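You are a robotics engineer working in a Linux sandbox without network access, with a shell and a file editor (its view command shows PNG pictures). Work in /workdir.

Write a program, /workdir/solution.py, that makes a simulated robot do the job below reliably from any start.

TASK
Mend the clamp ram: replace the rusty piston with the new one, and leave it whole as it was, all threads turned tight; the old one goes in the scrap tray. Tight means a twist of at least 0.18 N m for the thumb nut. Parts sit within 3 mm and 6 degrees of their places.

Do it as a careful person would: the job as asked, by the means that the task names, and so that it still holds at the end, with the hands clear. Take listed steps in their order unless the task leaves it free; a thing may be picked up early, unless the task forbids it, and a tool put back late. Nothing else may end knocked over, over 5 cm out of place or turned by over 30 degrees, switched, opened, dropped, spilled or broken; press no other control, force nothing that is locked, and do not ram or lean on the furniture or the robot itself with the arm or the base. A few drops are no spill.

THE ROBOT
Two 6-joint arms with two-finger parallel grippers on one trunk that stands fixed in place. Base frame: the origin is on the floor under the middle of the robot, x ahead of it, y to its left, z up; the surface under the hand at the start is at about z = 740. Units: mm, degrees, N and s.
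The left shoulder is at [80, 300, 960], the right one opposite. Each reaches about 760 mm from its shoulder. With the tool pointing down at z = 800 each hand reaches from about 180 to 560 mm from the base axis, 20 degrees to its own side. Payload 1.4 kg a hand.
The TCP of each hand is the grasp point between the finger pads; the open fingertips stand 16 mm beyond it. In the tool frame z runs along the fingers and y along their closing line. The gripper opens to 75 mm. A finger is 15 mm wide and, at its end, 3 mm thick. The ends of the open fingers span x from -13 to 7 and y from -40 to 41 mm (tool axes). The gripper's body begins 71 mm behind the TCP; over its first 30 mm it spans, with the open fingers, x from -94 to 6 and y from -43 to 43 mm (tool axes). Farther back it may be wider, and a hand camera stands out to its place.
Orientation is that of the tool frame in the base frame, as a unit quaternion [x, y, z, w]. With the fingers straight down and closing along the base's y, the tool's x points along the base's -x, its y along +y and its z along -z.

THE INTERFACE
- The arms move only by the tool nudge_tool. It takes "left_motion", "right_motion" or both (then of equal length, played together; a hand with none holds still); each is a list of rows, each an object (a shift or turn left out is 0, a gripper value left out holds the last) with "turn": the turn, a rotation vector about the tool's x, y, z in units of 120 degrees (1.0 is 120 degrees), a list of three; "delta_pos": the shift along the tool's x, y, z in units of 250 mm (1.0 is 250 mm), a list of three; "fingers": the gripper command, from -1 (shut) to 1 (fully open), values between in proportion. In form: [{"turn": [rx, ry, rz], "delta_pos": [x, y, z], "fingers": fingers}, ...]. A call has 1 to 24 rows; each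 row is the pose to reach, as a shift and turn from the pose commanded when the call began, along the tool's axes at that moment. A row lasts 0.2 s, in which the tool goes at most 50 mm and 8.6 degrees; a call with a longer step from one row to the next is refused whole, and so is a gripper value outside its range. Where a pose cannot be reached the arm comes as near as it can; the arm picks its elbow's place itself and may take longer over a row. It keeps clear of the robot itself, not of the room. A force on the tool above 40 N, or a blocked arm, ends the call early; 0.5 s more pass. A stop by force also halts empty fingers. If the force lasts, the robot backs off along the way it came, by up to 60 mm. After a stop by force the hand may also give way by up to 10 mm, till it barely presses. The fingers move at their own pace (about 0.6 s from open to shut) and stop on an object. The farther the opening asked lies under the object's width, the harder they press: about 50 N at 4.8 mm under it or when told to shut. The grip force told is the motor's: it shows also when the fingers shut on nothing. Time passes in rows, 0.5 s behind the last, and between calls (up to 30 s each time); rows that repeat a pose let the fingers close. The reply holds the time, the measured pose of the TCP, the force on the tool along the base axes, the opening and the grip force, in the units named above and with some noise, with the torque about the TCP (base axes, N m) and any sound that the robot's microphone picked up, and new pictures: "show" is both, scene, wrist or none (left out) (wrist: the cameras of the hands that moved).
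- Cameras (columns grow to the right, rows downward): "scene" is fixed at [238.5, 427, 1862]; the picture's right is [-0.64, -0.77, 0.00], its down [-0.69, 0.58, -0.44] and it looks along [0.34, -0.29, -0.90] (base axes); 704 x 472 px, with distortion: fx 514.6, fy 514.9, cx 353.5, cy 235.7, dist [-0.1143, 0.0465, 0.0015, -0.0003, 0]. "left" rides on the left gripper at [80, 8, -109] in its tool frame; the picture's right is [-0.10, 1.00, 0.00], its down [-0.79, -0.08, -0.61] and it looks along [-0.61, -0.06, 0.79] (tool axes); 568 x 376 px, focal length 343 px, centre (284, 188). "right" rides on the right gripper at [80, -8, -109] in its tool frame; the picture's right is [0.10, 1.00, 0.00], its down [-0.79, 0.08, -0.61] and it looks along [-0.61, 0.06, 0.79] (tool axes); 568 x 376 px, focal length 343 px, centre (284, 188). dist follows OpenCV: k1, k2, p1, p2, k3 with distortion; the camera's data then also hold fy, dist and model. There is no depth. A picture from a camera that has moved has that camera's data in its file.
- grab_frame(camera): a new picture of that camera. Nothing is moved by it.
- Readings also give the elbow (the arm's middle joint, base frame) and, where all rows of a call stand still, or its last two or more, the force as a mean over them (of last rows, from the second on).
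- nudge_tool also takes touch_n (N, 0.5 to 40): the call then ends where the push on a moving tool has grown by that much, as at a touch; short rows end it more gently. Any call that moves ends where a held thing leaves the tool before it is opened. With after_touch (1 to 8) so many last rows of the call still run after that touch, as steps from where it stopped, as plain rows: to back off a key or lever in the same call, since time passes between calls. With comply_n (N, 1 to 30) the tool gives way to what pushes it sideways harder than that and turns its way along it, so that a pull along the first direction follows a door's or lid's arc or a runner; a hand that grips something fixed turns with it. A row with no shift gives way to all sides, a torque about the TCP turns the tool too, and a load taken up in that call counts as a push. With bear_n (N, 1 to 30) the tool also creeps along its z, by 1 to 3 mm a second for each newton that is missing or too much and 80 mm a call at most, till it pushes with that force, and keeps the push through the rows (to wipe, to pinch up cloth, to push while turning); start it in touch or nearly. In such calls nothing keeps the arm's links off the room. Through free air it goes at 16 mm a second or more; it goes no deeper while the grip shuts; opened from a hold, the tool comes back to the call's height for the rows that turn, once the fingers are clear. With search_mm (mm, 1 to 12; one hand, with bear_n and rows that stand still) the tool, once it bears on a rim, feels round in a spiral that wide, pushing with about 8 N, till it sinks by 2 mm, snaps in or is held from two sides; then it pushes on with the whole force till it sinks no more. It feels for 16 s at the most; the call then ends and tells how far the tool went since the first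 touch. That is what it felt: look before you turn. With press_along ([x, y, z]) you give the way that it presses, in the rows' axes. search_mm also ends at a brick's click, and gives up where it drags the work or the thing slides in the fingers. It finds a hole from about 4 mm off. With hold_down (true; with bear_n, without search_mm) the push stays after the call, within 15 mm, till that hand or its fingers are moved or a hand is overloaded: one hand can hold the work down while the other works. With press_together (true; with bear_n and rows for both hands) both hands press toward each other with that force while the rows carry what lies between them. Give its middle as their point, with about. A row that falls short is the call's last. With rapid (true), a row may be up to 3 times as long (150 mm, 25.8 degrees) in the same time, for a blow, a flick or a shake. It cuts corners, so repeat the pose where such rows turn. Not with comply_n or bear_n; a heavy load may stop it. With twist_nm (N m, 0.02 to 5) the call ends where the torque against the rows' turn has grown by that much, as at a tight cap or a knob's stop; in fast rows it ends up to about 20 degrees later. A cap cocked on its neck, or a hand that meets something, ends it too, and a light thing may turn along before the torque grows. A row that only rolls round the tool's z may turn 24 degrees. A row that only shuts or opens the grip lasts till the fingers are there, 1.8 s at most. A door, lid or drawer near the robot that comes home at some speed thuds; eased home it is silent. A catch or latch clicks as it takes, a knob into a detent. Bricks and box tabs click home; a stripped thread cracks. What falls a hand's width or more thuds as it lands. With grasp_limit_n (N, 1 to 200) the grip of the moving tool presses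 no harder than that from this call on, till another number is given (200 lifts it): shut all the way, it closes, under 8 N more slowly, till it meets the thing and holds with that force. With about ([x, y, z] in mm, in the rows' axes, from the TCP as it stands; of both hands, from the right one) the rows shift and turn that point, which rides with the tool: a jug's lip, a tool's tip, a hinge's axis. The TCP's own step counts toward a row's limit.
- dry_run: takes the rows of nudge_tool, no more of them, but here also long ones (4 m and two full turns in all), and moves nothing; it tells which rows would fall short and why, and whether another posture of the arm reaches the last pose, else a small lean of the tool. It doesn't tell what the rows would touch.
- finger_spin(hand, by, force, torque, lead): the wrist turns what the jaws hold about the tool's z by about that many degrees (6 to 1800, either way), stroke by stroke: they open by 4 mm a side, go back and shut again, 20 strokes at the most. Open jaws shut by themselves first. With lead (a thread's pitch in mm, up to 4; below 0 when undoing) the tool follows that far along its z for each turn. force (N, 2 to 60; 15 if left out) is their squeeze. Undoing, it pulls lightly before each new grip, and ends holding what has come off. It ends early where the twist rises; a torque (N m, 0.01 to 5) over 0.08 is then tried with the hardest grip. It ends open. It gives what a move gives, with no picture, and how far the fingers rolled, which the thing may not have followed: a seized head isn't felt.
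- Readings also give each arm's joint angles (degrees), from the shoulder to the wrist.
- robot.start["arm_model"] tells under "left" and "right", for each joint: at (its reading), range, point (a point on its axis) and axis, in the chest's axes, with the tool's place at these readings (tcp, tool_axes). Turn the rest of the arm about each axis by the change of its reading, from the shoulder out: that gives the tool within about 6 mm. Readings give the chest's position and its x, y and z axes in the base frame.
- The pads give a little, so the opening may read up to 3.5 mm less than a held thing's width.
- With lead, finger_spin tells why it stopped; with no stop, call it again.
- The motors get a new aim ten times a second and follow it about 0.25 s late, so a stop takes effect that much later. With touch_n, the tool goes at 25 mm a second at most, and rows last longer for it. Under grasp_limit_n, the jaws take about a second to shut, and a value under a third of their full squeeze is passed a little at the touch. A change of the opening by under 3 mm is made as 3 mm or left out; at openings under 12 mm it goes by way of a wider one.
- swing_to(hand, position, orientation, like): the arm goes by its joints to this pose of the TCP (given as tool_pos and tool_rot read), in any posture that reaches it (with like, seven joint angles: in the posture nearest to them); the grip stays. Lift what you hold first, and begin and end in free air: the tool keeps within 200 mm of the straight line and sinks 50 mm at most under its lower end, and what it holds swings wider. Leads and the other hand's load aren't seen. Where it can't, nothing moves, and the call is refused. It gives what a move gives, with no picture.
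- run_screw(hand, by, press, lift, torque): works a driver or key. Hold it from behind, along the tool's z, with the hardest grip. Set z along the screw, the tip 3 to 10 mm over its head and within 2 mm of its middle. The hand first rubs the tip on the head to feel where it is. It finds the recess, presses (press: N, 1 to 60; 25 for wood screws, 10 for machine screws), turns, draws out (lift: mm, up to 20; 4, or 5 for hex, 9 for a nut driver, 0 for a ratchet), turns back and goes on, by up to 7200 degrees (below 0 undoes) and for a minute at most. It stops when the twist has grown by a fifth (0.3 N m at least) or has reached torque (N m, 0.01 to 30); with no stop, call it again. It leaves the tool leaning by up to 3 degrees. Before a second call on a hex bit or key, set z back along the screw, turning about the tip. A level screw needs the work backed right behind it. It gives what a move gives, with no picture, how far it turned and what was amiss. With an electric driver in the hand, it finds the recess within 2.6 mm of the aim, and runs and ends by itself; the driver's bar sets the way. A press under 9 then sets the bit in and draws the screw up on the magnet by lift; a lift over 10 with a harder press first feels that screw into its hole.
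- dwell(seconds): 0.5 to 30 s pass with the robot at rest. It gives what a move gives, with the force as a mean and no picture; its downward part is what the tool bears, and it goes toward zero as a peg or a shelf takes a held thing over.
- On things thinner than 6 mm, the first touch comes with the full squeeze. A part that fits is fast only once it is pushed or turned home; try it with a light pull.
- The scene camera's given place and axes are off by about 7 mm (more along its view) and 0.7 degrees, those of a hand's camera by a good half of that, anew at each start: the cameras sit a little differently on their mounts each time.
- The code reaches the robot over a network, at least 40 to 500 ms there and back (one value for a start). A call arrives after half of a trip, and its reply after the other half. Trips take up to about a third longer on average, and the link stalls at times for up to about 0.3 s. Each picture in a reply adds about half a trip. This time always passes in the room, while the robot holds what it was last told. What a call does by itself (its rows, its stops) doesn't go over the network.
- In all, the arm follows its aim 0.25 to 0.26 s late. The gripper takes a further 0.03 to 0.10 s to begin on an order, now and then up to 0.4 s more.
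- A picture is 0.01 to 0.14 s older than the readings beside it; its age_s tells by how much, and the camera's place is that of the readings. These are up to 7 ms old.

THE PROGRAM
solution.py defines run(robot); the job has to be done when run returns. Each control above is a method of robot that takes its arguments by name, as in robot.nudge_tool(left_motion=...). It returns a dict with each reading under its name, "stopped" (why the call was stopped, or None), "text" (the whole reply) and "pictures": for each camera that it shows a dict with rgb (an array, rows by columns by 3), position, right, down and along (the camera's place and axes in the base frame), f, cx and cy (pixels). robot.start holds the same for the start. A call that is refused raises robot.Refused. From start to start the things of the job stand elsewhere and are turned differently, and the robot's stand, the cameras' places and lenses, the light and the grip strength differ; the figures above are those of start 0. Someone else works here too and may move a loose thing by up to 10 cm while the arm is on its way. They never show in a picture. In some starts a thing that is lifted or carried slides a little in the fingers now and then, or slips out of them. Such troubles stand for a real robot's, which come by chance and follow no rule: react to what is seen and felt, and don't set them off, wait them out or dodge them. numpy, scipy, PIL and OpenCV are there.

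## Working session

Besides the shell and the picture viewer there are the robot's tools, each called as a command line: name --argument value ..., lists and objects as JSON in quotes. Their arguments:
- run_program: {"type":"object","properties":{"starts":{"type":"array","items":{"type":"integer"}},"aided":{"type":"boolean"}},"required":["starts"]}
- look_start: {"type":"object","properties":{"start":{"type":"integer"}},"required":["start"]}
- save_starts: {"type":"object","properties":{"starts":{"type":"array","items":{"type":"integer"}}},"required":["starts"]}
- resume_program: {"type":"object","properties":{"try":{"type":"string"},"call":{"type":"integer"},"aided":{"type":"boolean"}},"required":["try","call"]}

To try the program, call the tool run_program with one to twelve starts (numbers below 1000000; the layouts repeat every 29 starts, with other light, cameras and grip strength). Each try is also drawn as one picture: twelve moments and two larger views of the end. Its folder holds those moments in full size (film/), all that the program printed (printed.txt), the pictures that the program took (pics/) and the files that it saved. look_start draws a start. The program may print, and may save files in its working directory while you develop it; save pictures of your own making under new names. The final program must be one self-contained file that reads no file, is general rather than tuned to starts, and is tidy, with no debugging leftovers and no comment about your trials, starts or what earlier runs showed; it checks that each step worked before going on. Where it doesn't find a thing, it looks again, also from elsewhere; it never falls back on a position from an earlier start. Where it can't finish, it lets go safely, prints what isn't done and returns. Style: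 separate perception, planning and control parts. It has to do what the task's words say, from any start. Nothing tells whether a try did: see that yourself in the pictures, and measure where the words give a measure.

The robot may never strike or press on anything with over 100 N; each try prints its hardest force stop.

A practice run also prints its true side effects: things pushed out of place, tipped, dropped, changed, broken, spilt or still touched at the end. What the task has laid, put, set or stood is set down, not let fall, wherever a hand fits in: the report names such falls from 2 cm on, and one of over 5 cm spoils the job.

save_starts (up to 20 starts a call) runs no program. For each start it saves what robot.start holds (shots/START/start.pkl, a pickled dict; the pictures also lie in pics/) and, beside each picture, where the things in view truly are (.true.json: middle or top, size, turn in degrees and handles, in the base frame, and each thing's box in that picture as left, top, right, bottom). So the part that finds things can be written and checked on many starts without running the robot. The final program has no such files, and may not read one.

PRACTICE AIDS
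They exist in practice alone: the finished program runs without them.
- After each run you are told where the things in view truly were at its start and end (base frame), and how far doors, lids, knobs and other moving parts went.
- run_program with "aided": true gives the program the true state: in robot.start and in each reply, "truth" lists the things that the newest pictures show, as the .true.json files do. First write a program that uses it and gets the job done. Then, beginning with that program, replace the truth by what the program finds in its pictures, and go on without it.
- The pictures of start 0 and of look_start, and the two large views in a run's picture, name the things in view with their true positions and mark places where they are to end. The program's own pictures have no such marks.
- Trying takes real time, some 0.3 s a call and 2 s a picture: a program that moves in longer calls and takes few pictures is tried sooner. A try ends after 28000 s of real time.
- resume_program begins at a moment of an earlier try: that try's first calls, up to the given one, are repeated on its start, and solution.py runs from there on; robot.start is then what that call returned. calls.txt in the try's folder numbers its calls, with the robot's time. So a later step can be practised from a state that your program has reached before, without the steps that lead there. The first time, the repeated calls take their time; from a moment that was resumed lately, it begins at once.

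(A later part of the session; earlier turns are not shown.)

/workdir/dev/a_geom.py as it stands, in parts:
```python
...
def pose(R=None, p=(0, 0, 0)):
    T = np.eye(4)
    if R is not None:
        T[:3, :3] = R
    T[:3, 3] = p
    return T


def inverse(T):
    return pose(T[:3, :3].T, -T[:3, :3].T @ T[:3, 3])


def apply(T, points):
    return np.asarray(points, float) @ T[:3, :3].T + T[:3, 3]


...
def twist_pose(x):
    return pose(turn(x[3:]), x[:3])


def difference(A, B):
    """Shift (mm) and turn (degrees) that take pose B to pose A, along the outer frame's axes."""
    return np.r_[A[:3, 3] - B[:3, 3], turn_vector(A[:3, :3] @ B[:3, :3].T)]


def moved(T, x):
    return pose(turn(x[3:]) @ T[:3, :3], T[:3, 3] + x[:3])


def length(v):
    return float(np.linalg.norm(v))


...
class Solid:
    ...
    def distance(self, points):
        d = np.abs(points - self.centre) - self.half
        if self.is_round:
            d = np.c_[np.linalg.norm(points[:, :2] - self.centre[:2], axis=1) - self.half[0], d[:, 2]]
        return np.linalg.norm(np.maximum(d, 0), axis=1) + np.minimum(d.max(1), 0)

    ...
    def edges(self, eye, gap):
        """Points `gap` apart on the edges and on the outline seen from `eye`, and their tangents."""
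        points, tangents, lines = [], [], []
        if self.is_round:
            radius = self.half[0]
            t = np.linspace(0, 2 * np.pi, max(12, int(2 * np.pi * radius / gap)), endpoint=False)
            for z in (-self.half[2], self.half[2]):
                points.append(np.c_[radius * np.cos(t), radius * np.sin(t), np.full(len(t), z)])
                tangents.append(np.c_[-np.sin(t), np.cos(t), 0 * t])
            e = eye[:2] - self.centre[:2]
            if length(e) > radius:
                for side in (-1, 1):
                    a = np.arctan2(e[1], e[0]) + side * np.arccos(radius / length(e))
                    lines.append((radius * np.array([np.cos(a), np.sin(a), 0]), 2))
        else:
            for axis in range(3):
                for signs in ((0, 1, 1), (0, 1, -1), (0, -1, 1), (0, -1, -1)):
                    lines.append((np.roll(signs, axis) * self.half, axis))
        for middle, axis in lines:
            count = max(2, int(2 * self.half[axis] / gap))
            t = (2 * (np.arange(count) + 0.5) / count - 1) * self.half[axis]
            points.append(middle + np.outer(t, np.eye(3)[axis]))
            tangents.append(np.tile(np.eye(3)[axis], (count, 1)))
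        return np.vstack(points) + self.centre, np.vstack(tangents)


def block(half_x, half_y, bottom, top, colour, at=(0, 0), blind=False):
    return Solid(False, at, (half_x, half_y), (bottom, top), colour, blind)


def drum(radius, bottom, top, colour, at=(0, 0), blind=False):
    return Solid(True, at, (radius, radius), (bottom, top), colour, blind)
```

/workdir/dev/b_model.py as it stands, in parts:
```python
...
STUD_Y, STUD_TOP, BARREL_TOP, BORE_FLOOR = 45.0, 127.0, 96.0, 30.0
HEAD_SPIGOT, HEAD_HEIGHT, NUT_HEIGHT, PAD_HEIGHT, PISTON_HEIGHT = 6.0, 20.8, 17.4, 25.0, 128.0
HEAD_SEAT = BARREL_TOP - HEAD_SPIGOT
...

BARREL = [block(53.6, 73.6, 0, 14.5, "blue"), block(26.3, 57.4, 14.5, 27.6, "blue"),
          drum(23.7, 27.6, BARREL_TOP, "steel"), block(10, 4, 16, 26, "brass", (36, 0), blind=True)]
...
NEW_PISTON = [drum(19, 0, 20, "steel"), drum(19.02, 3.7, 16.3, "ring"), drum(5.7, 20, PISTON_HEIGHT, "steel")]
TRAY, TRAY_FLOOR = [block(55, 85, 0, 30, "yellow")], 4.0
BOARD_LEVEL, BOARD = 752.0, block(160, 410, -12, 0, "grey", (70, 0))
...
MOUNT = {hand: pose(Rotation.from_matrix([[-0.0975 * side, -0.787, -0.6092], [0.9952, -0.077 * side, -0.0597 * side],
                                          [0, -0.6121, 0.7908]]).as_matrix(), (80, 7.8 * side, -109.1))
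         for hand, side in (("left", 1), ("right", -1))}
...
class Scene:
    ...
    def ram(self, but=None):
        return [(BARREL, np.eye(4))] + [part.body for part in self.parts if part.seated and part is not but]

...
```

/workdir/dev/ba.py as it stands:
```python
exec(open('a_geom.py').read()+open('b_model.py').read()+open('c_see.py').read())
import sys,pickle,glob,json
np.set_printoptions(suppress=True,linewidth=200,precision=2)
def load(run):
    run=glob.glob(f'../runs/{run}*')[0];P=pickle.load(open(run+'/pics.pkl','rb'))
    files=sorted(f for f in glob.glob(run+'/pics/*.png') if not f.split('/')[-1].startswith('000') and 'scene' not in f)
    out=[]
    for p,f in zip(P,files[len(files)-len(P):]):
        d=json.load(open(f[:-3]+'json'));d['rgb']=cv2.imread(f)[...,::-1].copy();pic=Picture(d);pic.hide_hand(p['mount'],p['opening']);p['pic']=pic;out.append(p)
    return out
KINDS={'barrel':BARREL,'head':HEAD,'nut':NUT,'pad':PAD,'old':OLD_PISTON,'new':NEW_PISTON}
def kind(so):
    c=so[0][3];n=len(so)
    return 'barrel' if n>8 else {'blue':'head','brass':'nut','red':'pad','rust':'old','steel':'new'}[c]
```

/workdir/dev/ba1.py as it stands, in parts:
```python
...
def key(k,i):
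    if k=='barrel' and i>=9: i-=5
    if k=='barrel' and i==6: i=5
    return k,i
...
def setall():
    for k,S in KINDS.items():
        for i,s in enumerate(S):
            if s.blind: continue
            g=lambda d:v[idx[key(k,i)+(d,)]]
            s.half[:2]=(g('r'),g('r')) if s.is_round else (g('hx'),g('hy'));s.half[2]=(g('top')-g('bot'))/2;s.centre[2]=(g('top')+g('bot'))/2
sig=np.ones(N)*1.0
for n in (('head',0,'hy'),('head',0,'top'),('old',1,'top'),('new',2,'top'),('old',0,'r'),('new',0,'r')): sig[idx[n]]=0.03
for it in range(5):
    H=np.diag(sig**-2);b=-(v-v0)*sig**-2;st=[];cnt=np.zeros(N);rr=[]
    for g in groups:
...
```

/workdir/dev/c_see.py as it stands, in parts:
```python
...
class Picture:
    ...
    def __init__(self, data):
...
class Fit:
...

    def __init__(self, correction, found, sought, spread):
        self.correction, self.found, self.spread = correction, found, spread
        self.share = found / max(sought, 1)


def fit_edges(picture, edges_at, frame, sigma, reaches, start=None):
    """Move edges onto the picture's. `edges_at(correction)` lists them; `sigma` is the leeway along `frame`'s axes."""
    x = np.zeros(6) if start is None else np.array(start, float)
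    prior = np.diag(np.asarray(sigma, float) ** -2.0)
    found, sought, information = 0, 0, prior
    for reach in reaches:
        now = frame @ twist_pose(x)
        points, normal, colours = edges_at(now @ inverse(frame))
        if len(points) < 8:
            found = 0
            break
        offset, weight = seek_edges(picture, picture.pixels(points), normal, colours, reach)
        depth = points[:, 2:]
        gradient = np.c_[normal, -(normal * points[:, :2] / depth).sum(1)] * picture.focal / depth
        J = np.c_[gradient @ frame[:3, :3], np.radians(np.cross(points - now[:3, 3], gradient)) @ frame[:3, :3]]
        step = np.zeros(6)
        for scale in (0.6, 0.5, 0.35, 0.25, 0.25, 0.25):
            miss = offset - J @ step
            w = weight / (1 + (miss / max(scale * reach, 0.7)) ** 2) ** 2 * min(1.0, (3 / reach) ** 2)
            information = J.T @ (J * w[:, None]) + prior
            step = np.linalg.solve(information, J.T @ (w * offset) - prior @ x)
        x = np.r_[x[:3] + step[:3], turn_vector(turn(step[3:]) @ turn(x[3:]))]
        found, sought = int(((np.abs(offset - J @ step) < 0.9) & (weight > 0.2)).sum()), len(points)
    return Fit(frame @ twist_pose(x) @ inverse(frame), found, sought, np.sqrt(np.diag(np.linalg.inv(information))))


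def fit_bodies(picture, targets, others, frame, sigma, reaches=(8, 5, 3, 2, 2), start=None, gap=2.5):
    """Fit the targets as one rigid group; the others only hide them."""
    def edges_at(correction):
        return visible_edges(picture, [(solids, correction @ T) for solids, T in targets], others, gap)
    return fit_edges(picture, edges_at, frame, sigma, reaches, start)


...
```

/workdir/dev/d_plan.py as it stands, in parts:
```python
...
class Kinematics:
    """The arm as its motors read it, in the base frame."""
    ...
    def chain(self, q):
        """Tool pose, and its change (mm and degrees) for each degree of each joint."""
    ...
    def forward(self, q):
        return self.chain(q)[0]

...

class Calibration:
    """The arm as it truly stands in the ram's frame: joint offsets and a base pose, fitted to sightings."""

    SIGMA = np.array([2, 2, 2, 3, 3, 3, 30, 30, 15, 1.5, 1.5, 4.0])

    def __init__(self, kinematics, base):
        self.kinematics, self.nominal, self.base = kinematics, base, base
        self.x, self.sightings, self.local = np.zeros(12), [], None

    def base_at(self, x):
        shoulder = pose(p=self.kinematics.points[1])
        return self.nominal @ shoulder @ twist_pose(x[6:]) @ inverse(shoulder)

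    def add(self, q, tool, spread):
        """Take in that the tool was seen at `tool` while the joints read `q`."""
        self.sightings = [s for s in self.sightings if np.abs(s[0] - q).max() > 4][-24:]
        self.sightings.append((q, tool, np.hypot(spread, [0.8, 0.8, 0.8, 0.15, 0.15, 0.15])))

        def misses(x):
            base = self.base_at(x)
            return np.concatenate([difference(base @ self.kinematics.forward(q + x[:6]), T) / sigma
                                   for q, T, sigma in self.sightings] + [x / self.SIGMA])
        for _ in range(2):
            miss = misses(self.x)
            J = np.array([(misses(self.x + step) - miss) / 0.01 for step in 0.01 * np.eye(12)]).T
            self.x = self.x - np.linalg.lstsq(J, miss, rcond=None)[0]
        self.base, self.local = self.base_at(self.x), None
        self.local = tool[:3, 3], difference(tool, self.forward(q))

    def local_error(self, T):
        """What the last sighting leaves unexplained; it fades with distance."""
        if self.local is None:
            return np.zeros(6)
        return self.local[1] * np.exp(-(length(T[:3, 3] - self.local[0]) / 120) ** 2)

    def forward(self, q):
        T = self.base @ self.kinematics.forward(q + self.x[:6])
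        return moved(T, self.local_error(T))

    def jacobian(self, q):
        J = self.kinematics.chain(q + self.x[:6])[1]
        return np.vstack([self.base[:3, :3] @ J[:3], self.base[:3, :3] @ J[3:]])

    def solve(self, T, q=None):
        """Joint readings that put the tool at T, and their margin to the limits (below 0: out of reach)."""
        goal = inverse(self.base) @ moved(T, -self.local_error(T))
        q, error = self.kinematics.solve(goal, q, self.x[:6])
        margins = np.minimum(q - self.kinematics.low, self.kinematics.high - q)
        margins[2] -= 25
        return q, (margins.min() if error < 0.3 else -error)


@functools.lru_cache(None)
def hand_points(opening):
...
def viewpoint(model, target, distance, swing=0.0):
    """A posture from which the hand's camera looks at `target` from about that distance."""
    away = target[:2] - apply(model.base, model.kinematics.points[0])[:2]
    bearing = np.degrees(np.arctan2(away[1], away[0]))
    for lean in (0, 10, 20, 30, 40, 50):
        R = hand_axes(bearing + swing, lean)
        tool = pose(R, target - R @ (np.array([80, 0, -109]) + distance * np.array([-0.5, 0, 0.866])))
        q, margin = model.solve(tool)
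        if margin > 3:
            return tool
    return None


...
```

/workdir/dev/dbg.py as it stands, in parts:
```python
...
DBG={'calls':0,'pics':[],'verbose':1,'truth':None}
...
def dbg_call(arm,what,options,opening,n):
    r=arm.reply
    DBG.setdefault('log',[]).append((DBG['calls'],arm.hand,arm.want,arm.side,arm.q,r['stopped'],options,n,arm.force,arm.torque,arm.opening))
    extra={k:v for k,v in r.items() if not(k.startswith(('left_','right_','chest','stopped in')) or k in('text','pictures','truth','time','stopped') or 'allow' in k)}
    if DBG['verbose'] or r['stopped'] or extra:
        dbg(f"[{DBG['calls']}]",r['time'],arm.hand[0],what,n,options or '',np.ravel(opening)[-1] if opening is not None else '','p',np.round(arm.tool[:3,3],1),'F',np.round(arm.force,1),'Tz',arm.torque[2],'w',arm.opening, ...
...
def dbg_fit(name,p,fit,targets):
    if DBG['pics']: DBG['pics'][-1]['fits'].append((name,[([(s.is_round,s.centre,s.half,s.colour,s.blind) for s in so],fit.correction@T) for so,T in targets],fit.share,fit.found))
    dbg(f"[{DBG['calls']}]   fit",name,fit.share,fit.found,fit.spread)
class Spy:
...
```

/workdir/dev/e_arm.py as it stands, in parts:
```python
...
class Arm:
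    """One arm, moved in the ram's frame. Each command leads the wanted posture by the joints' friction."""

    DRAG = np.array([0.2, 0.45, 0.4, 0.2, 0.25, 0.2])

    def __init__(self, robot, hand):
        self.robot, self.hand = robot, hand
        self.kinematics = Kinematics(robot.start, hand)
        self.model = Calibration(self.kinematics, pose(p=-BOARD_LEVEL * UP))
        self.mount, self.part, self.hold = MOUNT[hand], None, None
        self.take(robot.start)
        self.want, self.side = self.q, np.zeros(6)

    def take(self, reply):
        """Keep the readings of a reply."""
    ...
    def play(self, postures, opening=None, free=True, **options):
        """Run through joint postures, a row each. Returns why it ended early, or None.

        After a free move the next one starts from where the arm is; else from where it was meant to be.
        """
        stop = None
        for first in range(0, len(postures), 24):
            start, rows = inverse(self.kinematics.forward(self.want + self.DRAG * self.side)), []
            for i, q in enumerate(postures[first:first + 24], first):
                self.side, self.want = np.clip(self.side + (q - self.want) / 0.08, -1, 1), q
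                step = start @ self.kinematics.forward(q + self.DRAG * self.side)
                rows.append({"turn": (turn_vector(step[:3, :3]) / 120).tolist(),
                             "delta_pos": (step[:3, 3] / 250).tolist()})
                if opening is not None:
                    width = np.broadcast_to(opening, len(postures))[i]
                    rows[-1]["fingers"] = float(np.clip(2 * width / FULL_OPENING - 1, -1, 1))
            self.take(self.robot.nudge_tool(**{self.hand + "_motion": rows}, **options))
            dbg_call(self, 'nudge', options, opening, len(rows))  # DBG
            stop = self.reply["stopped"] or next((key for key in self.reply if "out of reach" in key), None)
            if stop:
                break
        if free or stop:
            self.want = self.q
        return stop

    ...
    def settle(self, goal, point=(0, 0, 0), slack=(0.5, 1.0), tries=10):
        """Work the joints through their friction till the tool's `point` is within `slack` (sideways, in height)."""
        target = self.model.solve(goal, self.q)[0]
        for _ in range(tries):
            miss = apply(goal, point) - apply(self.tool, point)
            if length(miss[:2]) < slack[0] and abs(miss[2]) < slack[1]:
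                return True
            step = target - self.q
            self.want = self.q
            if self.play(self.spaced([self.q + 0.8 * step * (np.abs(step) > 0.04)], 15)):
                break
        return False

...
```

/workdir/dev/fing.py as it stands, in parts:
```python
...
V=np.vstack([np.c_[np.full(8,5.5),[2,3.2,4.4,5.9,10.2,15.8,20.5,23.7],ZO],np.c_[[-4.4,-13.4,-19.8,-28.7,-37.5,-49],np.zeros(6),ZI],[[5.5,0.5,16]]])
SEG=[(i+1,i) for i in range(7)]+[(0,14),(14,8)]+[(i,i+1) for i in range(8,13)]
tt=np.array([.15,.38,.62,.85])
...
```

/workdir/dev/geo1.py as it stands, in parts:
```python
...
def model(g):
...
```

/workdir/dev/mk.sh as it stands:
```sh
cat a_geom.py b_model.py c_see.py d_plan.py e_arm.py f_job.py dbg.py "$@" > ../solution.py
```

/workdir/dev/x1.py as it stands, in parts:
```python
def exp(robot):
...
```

View /tmp/a.png

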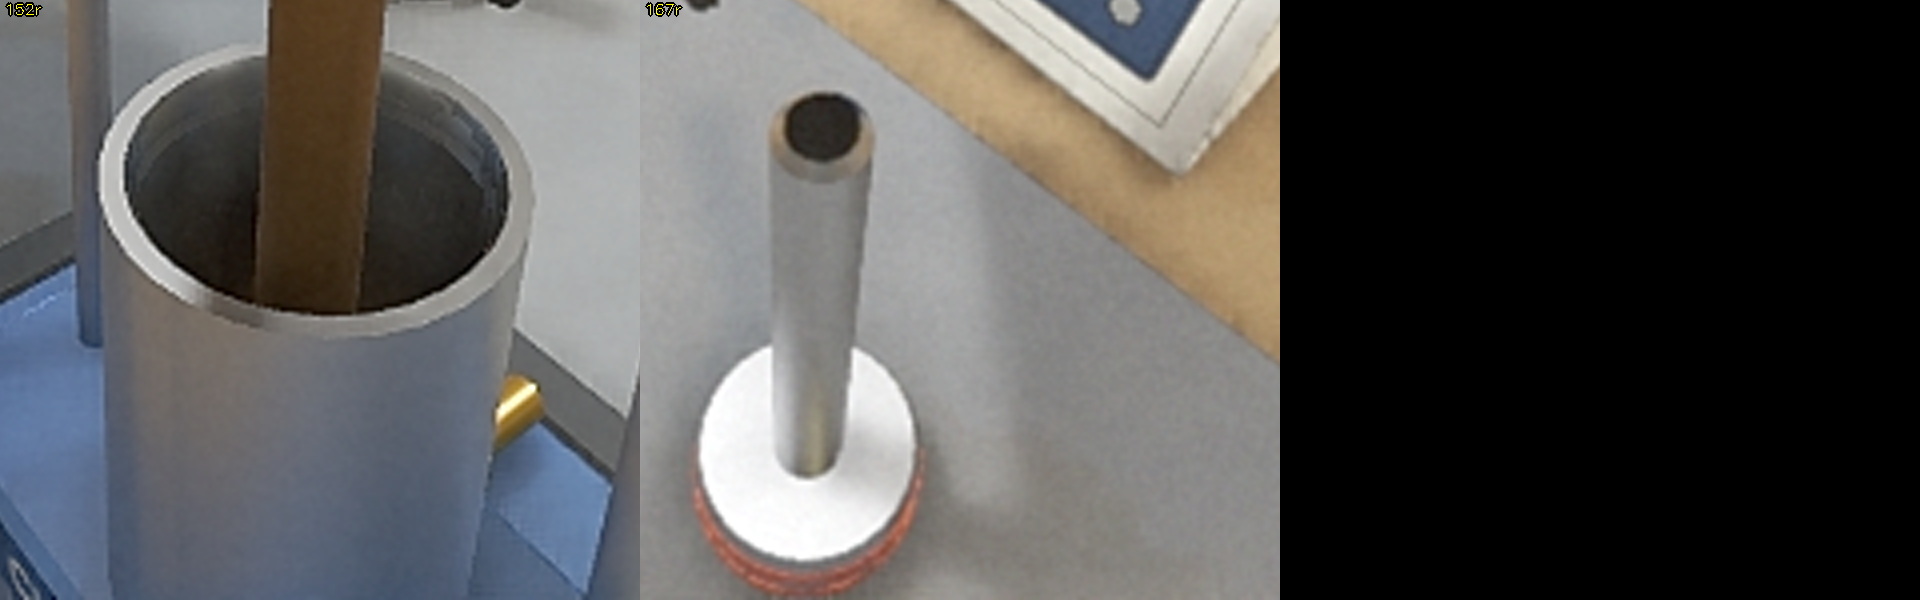

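```bash
cd /workdir/dev; python3 - <<'EOF'
s=open('b_model.py').read()
a=s.index('BARREL = [');b=s.index('TRAY, TRAY_FLOOR')
s=s[:a]+'''BARREL = [block(53.3, 73.3, 0, 14.8, "blue"), block(26.7, 57.1, 14.8, 27.5, "blue"),
          drum(23.75, 27.5, BARREL_TOP, "steel"), block(10, 4, 16, 26, "brass", (36, 0), blind=True)]
for _s in (-1, 1):
    BARREL += [drum(2.85, 27.5, STUD_TOP, "steel", (0, _s * STUD_Y)),
               drum(4, 14.8, 18, "steel", (42.1, _s * 60)), drum(4, 14.8, 18, "steel", (-42.1, _s * 60)),
               block(6.5, 54.5, 0, 11.8, "dark", (_s * 61.5, 0), blind=True),
               block(39.5, 6.5, 0, 11.8, "dark", (0, _s * 81.5), blind=True)]
BARREL += [hole(21.2, BARREL_TOP)]
HEAD = [block(24.93, 57.4, HEAD_SPIGOT, HEAD_HEIGHT, "blue"), drum(19, 0, HEAD_SPIGOT, "blue", blind=True),
        hole(6.4, HEAD_HEIGHT), hole(3.4, HEAD_HEIGHT, (0, STUD_Y)), hole(3.4, HEAD_HEIGHT, (0, -STUD_Y))]
NUT = [drum(7.2, 0, 6.9, "brass"), drum(12.77, 6.9, NUT_HEIGHT, "brass"), hole(3.2, NUT_HEIGHT)]
PAD = [drum(14.75, 0, 16.4, "red"), drum(16.85, 16.4, 23.1, "red"), drum(14.5, 23.1, PAD_HEIGHT, "red", blind=True)]
OLD_PISTON, NEW_PISTON = ([drum(19, 0, 20, colour), drum(5.88, 20, PISTON_HEIGHT - 3, colour),
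                           drum(4.3, PISTON_HEIGHT - 3, PISTON_HEIGHT, colour)] for colour in ("rust", "steel"))
NEW_PISTON += [drum(19.02, 3.7, 16.3, "ring")]
'''+s[b:]
s=s.replace("6.0, 20.8, 17.4, 25.0","6.0, 20.8, 17.7, 25.0")
open('b_model.py','w').write(s)
s=open('a_geom.py').read()
s=s.rstrip('\n')+'''


def hole(radius, level, at=(0, 0)):
    return drum(radius, level - 0.02, level + 0.02, "hole", at)


'''
s=s.replace("for z in (-self.half[2], self.half[2]):","for z in (-self.half[2], self.half[2])[self.colour == \"hole\":]:")
open('a_geom.py','w').write(s)
s=open('c_see.py').read()
s=s.replace('''    def __init__(self, correction, found, sought, spread):
        self.correction, self.found, self.spread = correction, found, spread''','''    def __init__(self, correction, found, sought, covariance):
        self.correction, self.found, self.covariance = correction, found, covariance''').replace("np.sqrt(np.diag(np.linalg.inv(information))))","np.linalg.inv(information))")
open('c_see.py','w').write(s)
s=open('dbg.py').read()
s=s.replace("fit.found,fit.spread)","fit.found,np.sqrt(np.diag(fit.covariance)))")
open('dbg.py','w').write(s)
s=open('ba1.py').read()
s=s.replace("if k=='barrel' and i>=9: i-=5","if k=='barrel' and 9<=i<14: i-=5\n    if k=='head' and i==4: i=3").replace("('new',2,'top')","('new',2,'top'),('old',2,'top')").replace("('old',1,'top'),","")
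s=s.replace("    H=np.diag(sig**-2);","    for n in names:\n        if KINDS[n[0]][n[1]].colour=='hole' and n[2]!='r': sig[idx[n]]=1e-3\n    H=np.diag(sig**-2);").replace("sig[idx[n]]=0.03","sig[idx[n]]=0.01").replace("range(5)","range(7)")
s=s.replace("if s.blind: continue\n            g=","if s.blind: continue\n            if s.colour=='hole': s.half[:2]=v[idx[key(k,i)+('r',)]];s.centre[2]=v[idx[k,{'barrel':2,'head':0,'nut':1}[k],'top']];continue\n            g=")
open('ba1.py','w').write(s)
EOF
python3 ba1.py 013
```

```text
0 0.29369733949489074 12950
1 0.25305642001927475 13777
2 0.24008501589356393 13909
3 0.2357336429807149 13935
4 0.23266736920256068 13921
5 0.23177780747522894 13943
6 0.23195497725434572 13956
barrel 0hx 53.3>53.20(0.05); 0hy 73.3>73.25(0.05); 0bot 0.0>0.45(0.24); 0top 14.8>14.78(0.14); 1hx 26.7>26.76(0.04); 1hy 57.1>57.13(0.05); 1bot 14.8>15.51(0.17); 1top 27.5>27.65(0.13); 2r 23.8>23.73(0.04); 2bot 27.5>29.55(0.44); 2top 96.0>95.79(0.09); 4r 2.9>2.84(0.02); 4top 127.0>126.89(0.15); 5r 4.0>3.98(0.04); 5bot 14.8>14.47(0.78); 5top 18.0>18.04(0.16); 14r 21.2>20.94(0.04); 14top 96.0>96.02(0.00)
head 0hx 24.9>24.94(0.02); 0hy 57.4>57.40(0.01); 0bot 6.0>6.33(0.08); 0top 20.8>20.80(0.01); 2r 6.4>6.46(0.13); 2top 20.8>20.82(0.00); 3r 3.4>3.36(0.16)
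nut 1r 12.8>12.76(0.03); 1bot 6.9>6.92(0.11); 1top 17.7>17.73(0.06); 2r 3.2>3.25(0.04); 2top 17.7>17.72(0.00)
pad 0r 14.8>14.74(0.09); 0bot 0.0>-0.07(0.25); 1r 16.9>16.87(0.04); 1bot 16.4>16.36(0.26); 1top 23.1>23.03(0.13)
old 0r 19.0>19.00(0.01); 0top 20.0>20.92(0.60); 1r 5.9>5.91(0.02); 1top 125.0>125.82(0.16); 2r 4.3>4.46(0.06); 2top 128.0>128.00(0.01)
new 0r 19.0>19.00(0.01); 0top 20.0>19.98(0.92); 1r 5.9>5.69(0.13)
```

```bash
cd /workdir/dev; sed -i 's/hole(21.2, BARREL_TOP)/hole(20.95, BARREL_TOP)/; s/hole(6.4, HEAD/hole(6.45, HEAD/; s/hole(3.2, NUT/hole(3.25, NUT/; s/drum(19, 0, 20, colour), drum(5.88, 20, PISTON_HEIGHT - 3, colour)/drum(19, 0, 20.5, colour), drum(5.9, 20.5, 125.7, colour)/; s/drum(4.3, PISTON_HEIGHT - 3,/drum(4.45, 125.7,/' b_model.py
cat > ba2.py <<'EOF'
exec(open('ba.py').read()+open('d_plan.py').read())
def sightings(run):
    P=load(run);log=pickle.load(open(glob.glob(f'../runs/{run}*')[0]+'/log.pkl','rb'));out=[]
    for p in P:
        F=[f for f in p['fits'] if f[0]=='ram']
        if not F or F[0][2]<0.52 or F[0][3]<100 or p['n'] in (59,108): continue
        tg=[(KINDS[kind(so)],T) for so,T in F[0][1]]
        oth=[(KINDS[kind(so)],T) for n2,b2,s2,f2 in p['fits'] if n2!='ram' and s2>0.5 for so,T in b2]
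        view=tg[0][1];frame=pose(view[:3,:3],inverse(p['mount'])[:3,3])
        fit=fit_bodies(p['pic'],tg,oth,frame,[8,8,8,2,2,2],(3,2,2,2))
        tool=inverse(fit.correction@view)@inverse(p['mount'])
        l=[l for l in log if l[0]<p['n'] and l[1]==p['hand']][-1]
        out.append(dict(n=p['n'],hand=p['hand'],q=p['q'],tool=tool,cov=fit.covariance,side=l[3],force=l[8],share=fit.share))
    return out
if __name__=='__main__':
    for r in sys.argv[1:]: pickle.dump(sightings(r),open(f'/tmp/s_{r}.pkl','wb'))
EOF
python3 ba2.py 013
cat > ba3.py <<'EOF'
exec(open('ba.py').read()+open('d_plan.py').read())
run,start,hand=sys.argv[1:4]
S=[s for s in pickle.load(open(f'/tmp/s_{run}.pkl','rb')) if s['hand']==hand]
st=pickle.load(open(f'../shots/{int(start)%29}/start.pkl','rb'));K=Kinematics(st,hand)
base0=S[0]['tool']@inverse(K.forward(S[0]['q']));base0=pose(p=S[0]['tool'][:3,3]-K.forward(S[0]['q'])[:3,3])
sh=pose(p=K.points[1])
def grav(q):
    T,J=K.chain(q);c=apply(T,[-44,0,-110]);Jc=J[:3]+np.cross(np.radians(J[3:].T),c-T[:3,3]).T
    return -Jc[2]/np.radians(300)
for s in S: s['g']=grav(s['q'])
def fwd(x,s):
    return base0@sh@twist_pose(x[6:12])@inverse(sh)@K.forward(s['q']+x[:6]+x[18:24]*s['g']+x[24:30]*s['side'])@twist_pose(x[12:18])
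def test(name,sig,floor):
    sig=np.array(sig,float);act=sig>1e-6;x=np.zeros(30);errs=[]
    for k in range(1,len(S)+1):
        W=[np.linalg.inv(np.linalg.cholesky(s['cov']+np.diag(np.array(floor)**2))) for s in S[:k]]
        f=lambda x:np.concatenate([w@difference(fwd(x,s),s['tool']) for w,s in zip(W,S)]+[x[act]/sig[act]])
        for _ in range(3 if k==1 else 1):
            m=f(x);J=np.array([(f(x+e*.01)-m)/.01 for e in np.eye(30)[act]]).T;x[act]-=np.linalg.lstsq(J,m,rcond=None)[0]
        if 3<=k<len(S): errs.append(difference(S[k]['tool'],fwd(x,S[k])))
    res=np.array([difference(s['tool'],fwd(x,s)) for s in S]);errs=np.array(errs)
    print(name,'pred',np.sqrt((errs**2).mean(0)),'res',np.sqrt((res**2).mean(0)));print('    ',x[act]);return res
b=[2,2,2,3,3,3,30,30,15,1.5,1.5,4];z=[0]*6;fl=[.4,.4,.4,.1,.1,.1]
test('basic',b+z*3,fl)
test('mount',b+[1,1,1,.5,.5,.5]+z*2,fl)
test('grav',b+z+[0,1,1,3,3,3]+z,fl)
test('back',b+z+z+[.3]*6,fl)
test('m+b',b+[1,1,1,.5,.5,.5]+z+[.3]*6,fl)
r=test('all',b+[1,1,1,.5,.5,.5]+[0,1,1,3,3,3]+[.3]*6,fl)
if len(sys.argv)>4:
  for s,x in zip(S,r): print(s['n'],x,np.sqrt(np.diag(s['cov'])),s['side'])
EOF
python3 ba3.py 013 12 left v
```

```text
basic pred [1.04 1.78 1.18 0.37 0.56 0.52] res [0.66 1.58 0.75 0.34 0.48 0.47]
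     [-0.01  0.7   0.14  2.24 -0.37  1.26 10.47 -4.28 -0.25  0.45 -0.98  0.13]
mount pred [1.14 1.7  1.1  0.39 0.56 0.53] res [0.6  1.5  0.73 0.33 0.48 0.47]
     [-0.02  0.81 -0.06  2.26 -0.33  1.25 10.   -4.29 -0.94  0.44 -0.88  0.16  0.54 -0.34 -1.09 -0.03 -0.02  0.03]
grav pred [1.01 1.7  1.15 0.37 0.51 0.52] res [0.6  1.46 0.73 0.33 0.44 0.47]
     [-0.   -0.31  0.32  2.04 -0.22  1.35 10.93 -4.39  0.09  0.36 -0.69  0.06  0.57  0.06  4.02  5.19 -0.01]
back pred [1.18 1.39 0.7  0.42 0.51 0.53] res [0.79 1.31 0.58 0.37 0.48 0.47]
     [-0.01  1.   -0.28  2.3  -0.37  1.22  9.08 -3.76  0.07  0.43 -0.91  0.08 -0.18 -0.04 -0.01 -0.06 -0.1  -0.08]
m+b pred [1.18 1.37 0.7  0.44 0.51 0.53] res [0.72 1.3  0.58 0.36 0.47 0.47]
     [-0.03  1.03 -0.38  2.36 -0.38  1.16  8.83 -4.01 -0.37  0.43 -0.88  0.15  0.07 -0.31 -0.37 -0.05 -0.02  0.03 -0.17 -0.04 -0.02 -0.06 -0.09 -0.08]
all pred [1.17 1.3  0.7  0.42 0.48 0.53] res [0.67 1.21 0.6  0.34 0.44 0.47]
     [-0.02  0.46 -0.33  2.23 -0.24  1.22  9.19 -4.25  1.41  0.32 -0.75  0.12 -0.15 -0.38  1.01 -0.05 -0.14  0.04  0.4   0.14  5.22  4.41 -0.02 -0.17 -0.04 -0.01 -0.04 -0.06 -0.07]
5 [-0.18 -0.13 -0.36 -0.11 -0.14  0.07] [0.44 0.39 0.33 0.08 0.09 0.11] [ 1.    1.    1.   -1.   -0.53  1.  ]
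7 [-0.53  0.4   0.19 -0.14  0.07 -0.03] [0.46 0.3  0.37 0.09 0.1  0.11] [ 1.  1. -1.  1. -1.  1.]
9 [-0.22  0.14  0.23 -0.04 -0.07 -0.09] [0.23 0.26 0.3  0.07 0.08 0.09] [-1. -1.  1. -1. -1. -1.]
11 [ 0.45  0.18 -0.37 -0.09 -0.08 -0.07] [0.67 0.71 0.43 0.13 0.1  0.14] [-1. -1.  1. -1. -1.  1.]
13 [-0.04  0.18  0.26 -0.06  0.02 -0.12] [0.26 0.23 0.28 0.06 0.09 0.09] [ 1.    1.   -1.    1.   -0.66 -1.  ]
15 [ 0.18  0.32  0.36 -0.18 -0.09  0.01] [0.18 0.16 0.28 0.1  0.07 0.09] [ 1.  1. -1. -1.  1.  1.]
17 [ 0.01  0.12  0.2  -0.02  0.05 -0.07] [0.12 0.09 0.2  0.08 0.06 0.08] [ 1.   1.   1.  -1.   0.5 -1. ]
20 [ 0.19  0.56 -0.06 -0.32 -0.08 -0.11] [0.18 0.2  0.28 0.13 0.08 0.1 ] [-0.73 -1.   -1.    1.   -1.   -1.  ]
22 [-0.35  0.46 -0.04 -0.22 -0.13  0.1 ] [0.28 0.22 0.2  0.14 0.12 0.14] [ 0.93  1.    1.   -1.    0.44  1.  ]
27 [-0.21  0.1  -0.31 -0.26 -0.11 -0.09] [0.28 0.22 0.2  0.14 0.13 0.14] [ 0.95 -1.   -1.    1.    0.71 -0.66]
30 [-0.04  0.1  -0.16 -0.04 -0.1   0.06] [0.16 0.15 0.19 0.06 0.06 0.07] [ 1. -1. -1.  1. -1. -1.]
32 [-0.21  0.13  0.08 -0.04 -0.07  0.09] [0.13 0.14 0.16 0.05 0.05 0.06] [ 1.  1.  1. -1. -1.  1.]
63 [ 0.86 -0.47 -0.42  0.21  0.35 -0.28] [0.24 0.15 0.33 0.14 0.11 0.15] [-1.  1. -1. -1.  1.  1.]
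65 [ 0.49 -0.23  0.4   0.34  0.37 -0.25] [0.15 0.07 0.19 0.1  0.09 0.14] [-1.   1.   1.  -1.   0.1 -1. ]
70 [ 0.67 -0.65 -0.26  0.32  0.3  -0.2 ] [0.21 0.12 0.33 0.14 0.1  0.16] [-1.   -1.   -1.    1.   -1.   -0.79]
80 [-0.17 -0.65 -0.41  0.04 -0.06 -0.72] [0.19 0.11 0.2  0.12 0.16 0.13] [ 1.    1.    1.   -1.   -1.   -0.52]
82 [-0.65 -0.35 -0.25  0.43 -0.68 -0.78] [0.1  0.06 0.11 0.07 0.15 0.1 ] [ 1.  1.  1. -1. -1.  1.]
111 [0.13 0.1  0.11 0.22 0.29 0.72] [0.25 0.12 0.39 0.14 0.14 0.23] [ 1.  1. -1.  1.  1.  1.]
113 [ 0.19  0.22 -0.05 -0.1  -0.06  0.44] [0.1  0.06 0.18 0.1  0.07 0.1 ] [ 1.  1.  1. -1.  1.  1.]
117 [0.93 0.82 0.08 0.02 0.18 0.63] [0.21 0.1  0.41 0.15 0.12 0.18] [-0.25 -0.55 -1.    1.   -0.66 -1.  ]
119 [-1.56 -4.13 -1.69  0.75 -1.18  1.  ] [0.81 1.21 1.37 0.49 0.34 0.33] [-0.01  1.    1.   -1.    0.97  1.  ]
124 [-2.07 -3.8  -1.94  0.94 -1.4   1.22] [0.89 1.2  1.41 0.54 0.38 0.35] [-0.93 -1.   -1.    1.    1.   -0.86]
126 [-0.45 -0.71  0.45  0.41 -0.04  0.08] [0.09 0.19 0.26 0.12 0.1  0.08] [ 1.  1.  1. -1. -1. -1.]
128 [-0.48 -0.02  0.66  0.65  0.43  0.47] [0.04 0.07 0.16 0.14 0.1  0.07] [ 1.    1.    1.   -1.    0.32 -1.  ]
```

```bash
cd /workdir/dev; python3 - <<'EOF'
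s=open('d_plan.py').read()
a=s.index('class Calibration');b=s.index('@functools.lru_cache')
s=s[:a]+'''class Calibration:
    """The arm as it truly stands in the ram's frame, kept by a Kalman filter over sightings of the ram.

    Its state: the joints' offsets, the base's pose, the joints' play, and an error of the last sighting's
    surroundings that fades with distance. `slack` tells on which side of its play each joint lies.
    """

    LOCAL = np.array([0.5, 0.5, 0.5, 0.15, 0.15, 0.15])
    SIGMA = np.r_[2, 2, 2, 3, 3, 3, 30, 30, 15, 1, 1, 5, np.full(6, 0.05), LOCAL]

    def __init__(self, kinematics, base):
        self.kinematics, self.nominal, self.slack = kinematics, base, np.zeros(6)
        self.x = np.r_[np.zeros(12), 0.12, 0.04, 0.02, 0.05, 0.06, 0.06, np.zeros(6)]
        self.covariance, self.seen_at, self.sightings = np.diag(self.SIGMA ** 2), base, 0

    @property
    def base(self):
        return twist_pose(self.x[6:12]) @ self.nominal

    def follow(self, q, path):
        """Take in that the motors went from `q` through these postures."""
        for step in np.diff([q] + list(path), axis=0):
            self.slack = np.clip(self.slack + step / 0.12, -1, 1)

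    def jolt(self):
        """Allow for the ram having shifted in its nest."""
        self.covariance[[6, 7, 11], [6, 7, 11]] += np.array([0.7, 0.7, 0.5]) ** 2

    def nearness(self, T):
        apart = difference(T, self.seen_at)
        return np.exp(-(length(apart[:3]) / 150) ** 2 - (length(apart[3:]) / 60) ** 2)

    def plain(self, q, x):
        return twist_pose(x[6:12]) @ self.nominal @ self.kinematics.forward(q + x[:6] - x[12:18] * self.slack)

    def forward(self, q):
        T = self.plain(q, self.x)
        return moved(T, self.x[18:] * self.nearness(T))

    def add(self, q, tool, covariance):
        """Take in that the tool was seen at `tool` while the joints read `q`."""
        keep = np.r_[np.ones(18), np.full(6, 0.9 * self.nearness(tool))]
        prior = self.x = self.x * keep
        P = self.covariance * np.outer(keep, keep) + np.diag((1 - keep ** 2) * self.SIGMA ** 2)
        for _ in range(3):
            now = moved(self.plain(q, self.x), self.x[18:])
            H = np.array([difference(moved(self.plain(q, x), x[18:]), now) for x in self.x + np.eye(24) / 100]).T * 100
            gain = P @ H.T @ np.linalg.inv(H @ P @ H.T + covariance + np.diag((self.LOCAL / 4) ** 2))
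            self.x = prior + gain @ (difference(tool, now) + H @ (self.x - prior))
        self.covariance, self.seen_at, self.sightings = P - gain @ H @ P, tool, self.sightings + 1

    def solve(self, T, q=None):
        """Joint readings that put the tool at T, and their margin to the limits (below 0: out of reach)."""
        goal = inverse(self.base) @ moved(T, -self.x[18:] * self.nearness(T))
        q, error = self.kinematics.solve(goal, q, self.x[:6] - self.x[12:18] * self.slack)
        margins = np.minimum(q - self.kinematics.low, self.kinematics.high - q)
        margins[2] -= 25
        return q, (margins.min() if error < 0.3 else -error)


'''+s[b:]
s=s.replace("        if margin > 3:\n            return tool\n    return None","        if margin > 3:\n            break\n    return tool")
open('d_plan.py','w').write(s)

s=open('c_see.py').read()
s=s.replace("    prior = np.diag(np.asarray(sigma, float) ** -2.0)\n","    prior = np.linalg.inv(sigma if np.ndim(sigma) == 2 else np.diag(np.square(sigma)))\n")
open('c_see.py','w').write(s)

s=open('e_arm.py').read()
s=s.replace("self.mount, self.part, self.hold = MOUNT[hand], None, None","self.mount, self.part, self.hold, self.doubt = MOUNT[hand], None, None, None")
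s=s.replace('''            self.take(self.robot.nudge_tool(**{self.hand + "_motion": rows}, **options))
            dbg_call(self, 'nudge', options, opening, len(rows))  # DBG
            stop = self.reply["stopped"] or next((key for key in self.reply if "out of reach" in key), None)
''','''            before = self.q
            self.take(self.robot.nudge_tool(**{self.hand + "_motion": rows}, **options))
            stop = self.reply["stopped"] or next((key for key in self.reply if "out of reach" in key), None)
            played = [] if stop else np.array(postures[first:first + 24])[:-1] + self.q - self.want
            self.model.follow(before, list(played) + [self.q])
            dbg_call(self, 'nudge', options, opening, len(rows))  # DBG
''')
s=s.replace("DRAG = np.array([0.2, 0.45, 0.4, 0.2, 0.25, 0.2])","DRAG = np.array([0.2, 0.45, 0.4, 0.2, 0.25, 0.2])")
s=s.replace('''        target = self.model.solve(goal, self.q)[0]
        for _ in range(tries):
''','''        for _ in range(tries):
''').replace("            step = target - self.q\n","            step = self.model.solve(goal, self.q)[0] - self.q\n")
open('e_arm.py','w').write(s)
s=open('dbg.py').read()
s=s.replace("arm.force,arm.torque,arm.opening))","arm.force,arm.torque,arm.opening,arm.model.slack))")
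open('dbg.py','w').write(s)
EOF
cat > lg.py <<'EOF'
import pickle,glob,sys,numpy as np
np.set_printoptions(suppress=True,linewidth=200,precision=2)
for r in sys.argv[1:]:
  log=pickle.load(open(glob.glob(f'../runs/{r}*')[0]+'/log.pkl','rb'))
  for h in('left','right'):
    L=[l for l in log if l[1]==h and not l[5] and l[7]>3 and not l[6]]
    lead=np.array([l[2]-l[4] for l in L]);side=np.array([l[3] for l in L])
    print(r,h,len(L))
    for sg in(1,-1):
        print('  side',sg,'mean',np.array([lead[side[:,j]==sg,j].mean() for j in range(6)]),'sd',np.array([lead[side[:,j]==sg,j].std() for j in range(6)]))
EOF
python3 lg.py 013
```

```text
013 left 40
  side 1 mean [ 0.03  0.18 -0.27  0.35 -0.02 -0.06] sd [0.18 0.37 0.39 1.19 0.15 0.27]
  side -1 mean [ 0.03  0.05 -0.01 -0.03  0.04  0.08] sd [0.21 0.4  0.74 0.3  0.21 0.19]
013 right 11
  side 1 mean [ 0.03 -0.08 -0.23 -0.1   0.09 -0.07] sd [0.12 0.65 0.58 0.55 0.28 0.29]
  side -1 mean [ 0.15  0.05  0.27 -0.04 -0.03  0.21] sd [0.15 0.21 1.06 0.47 0.28 0.11]
```

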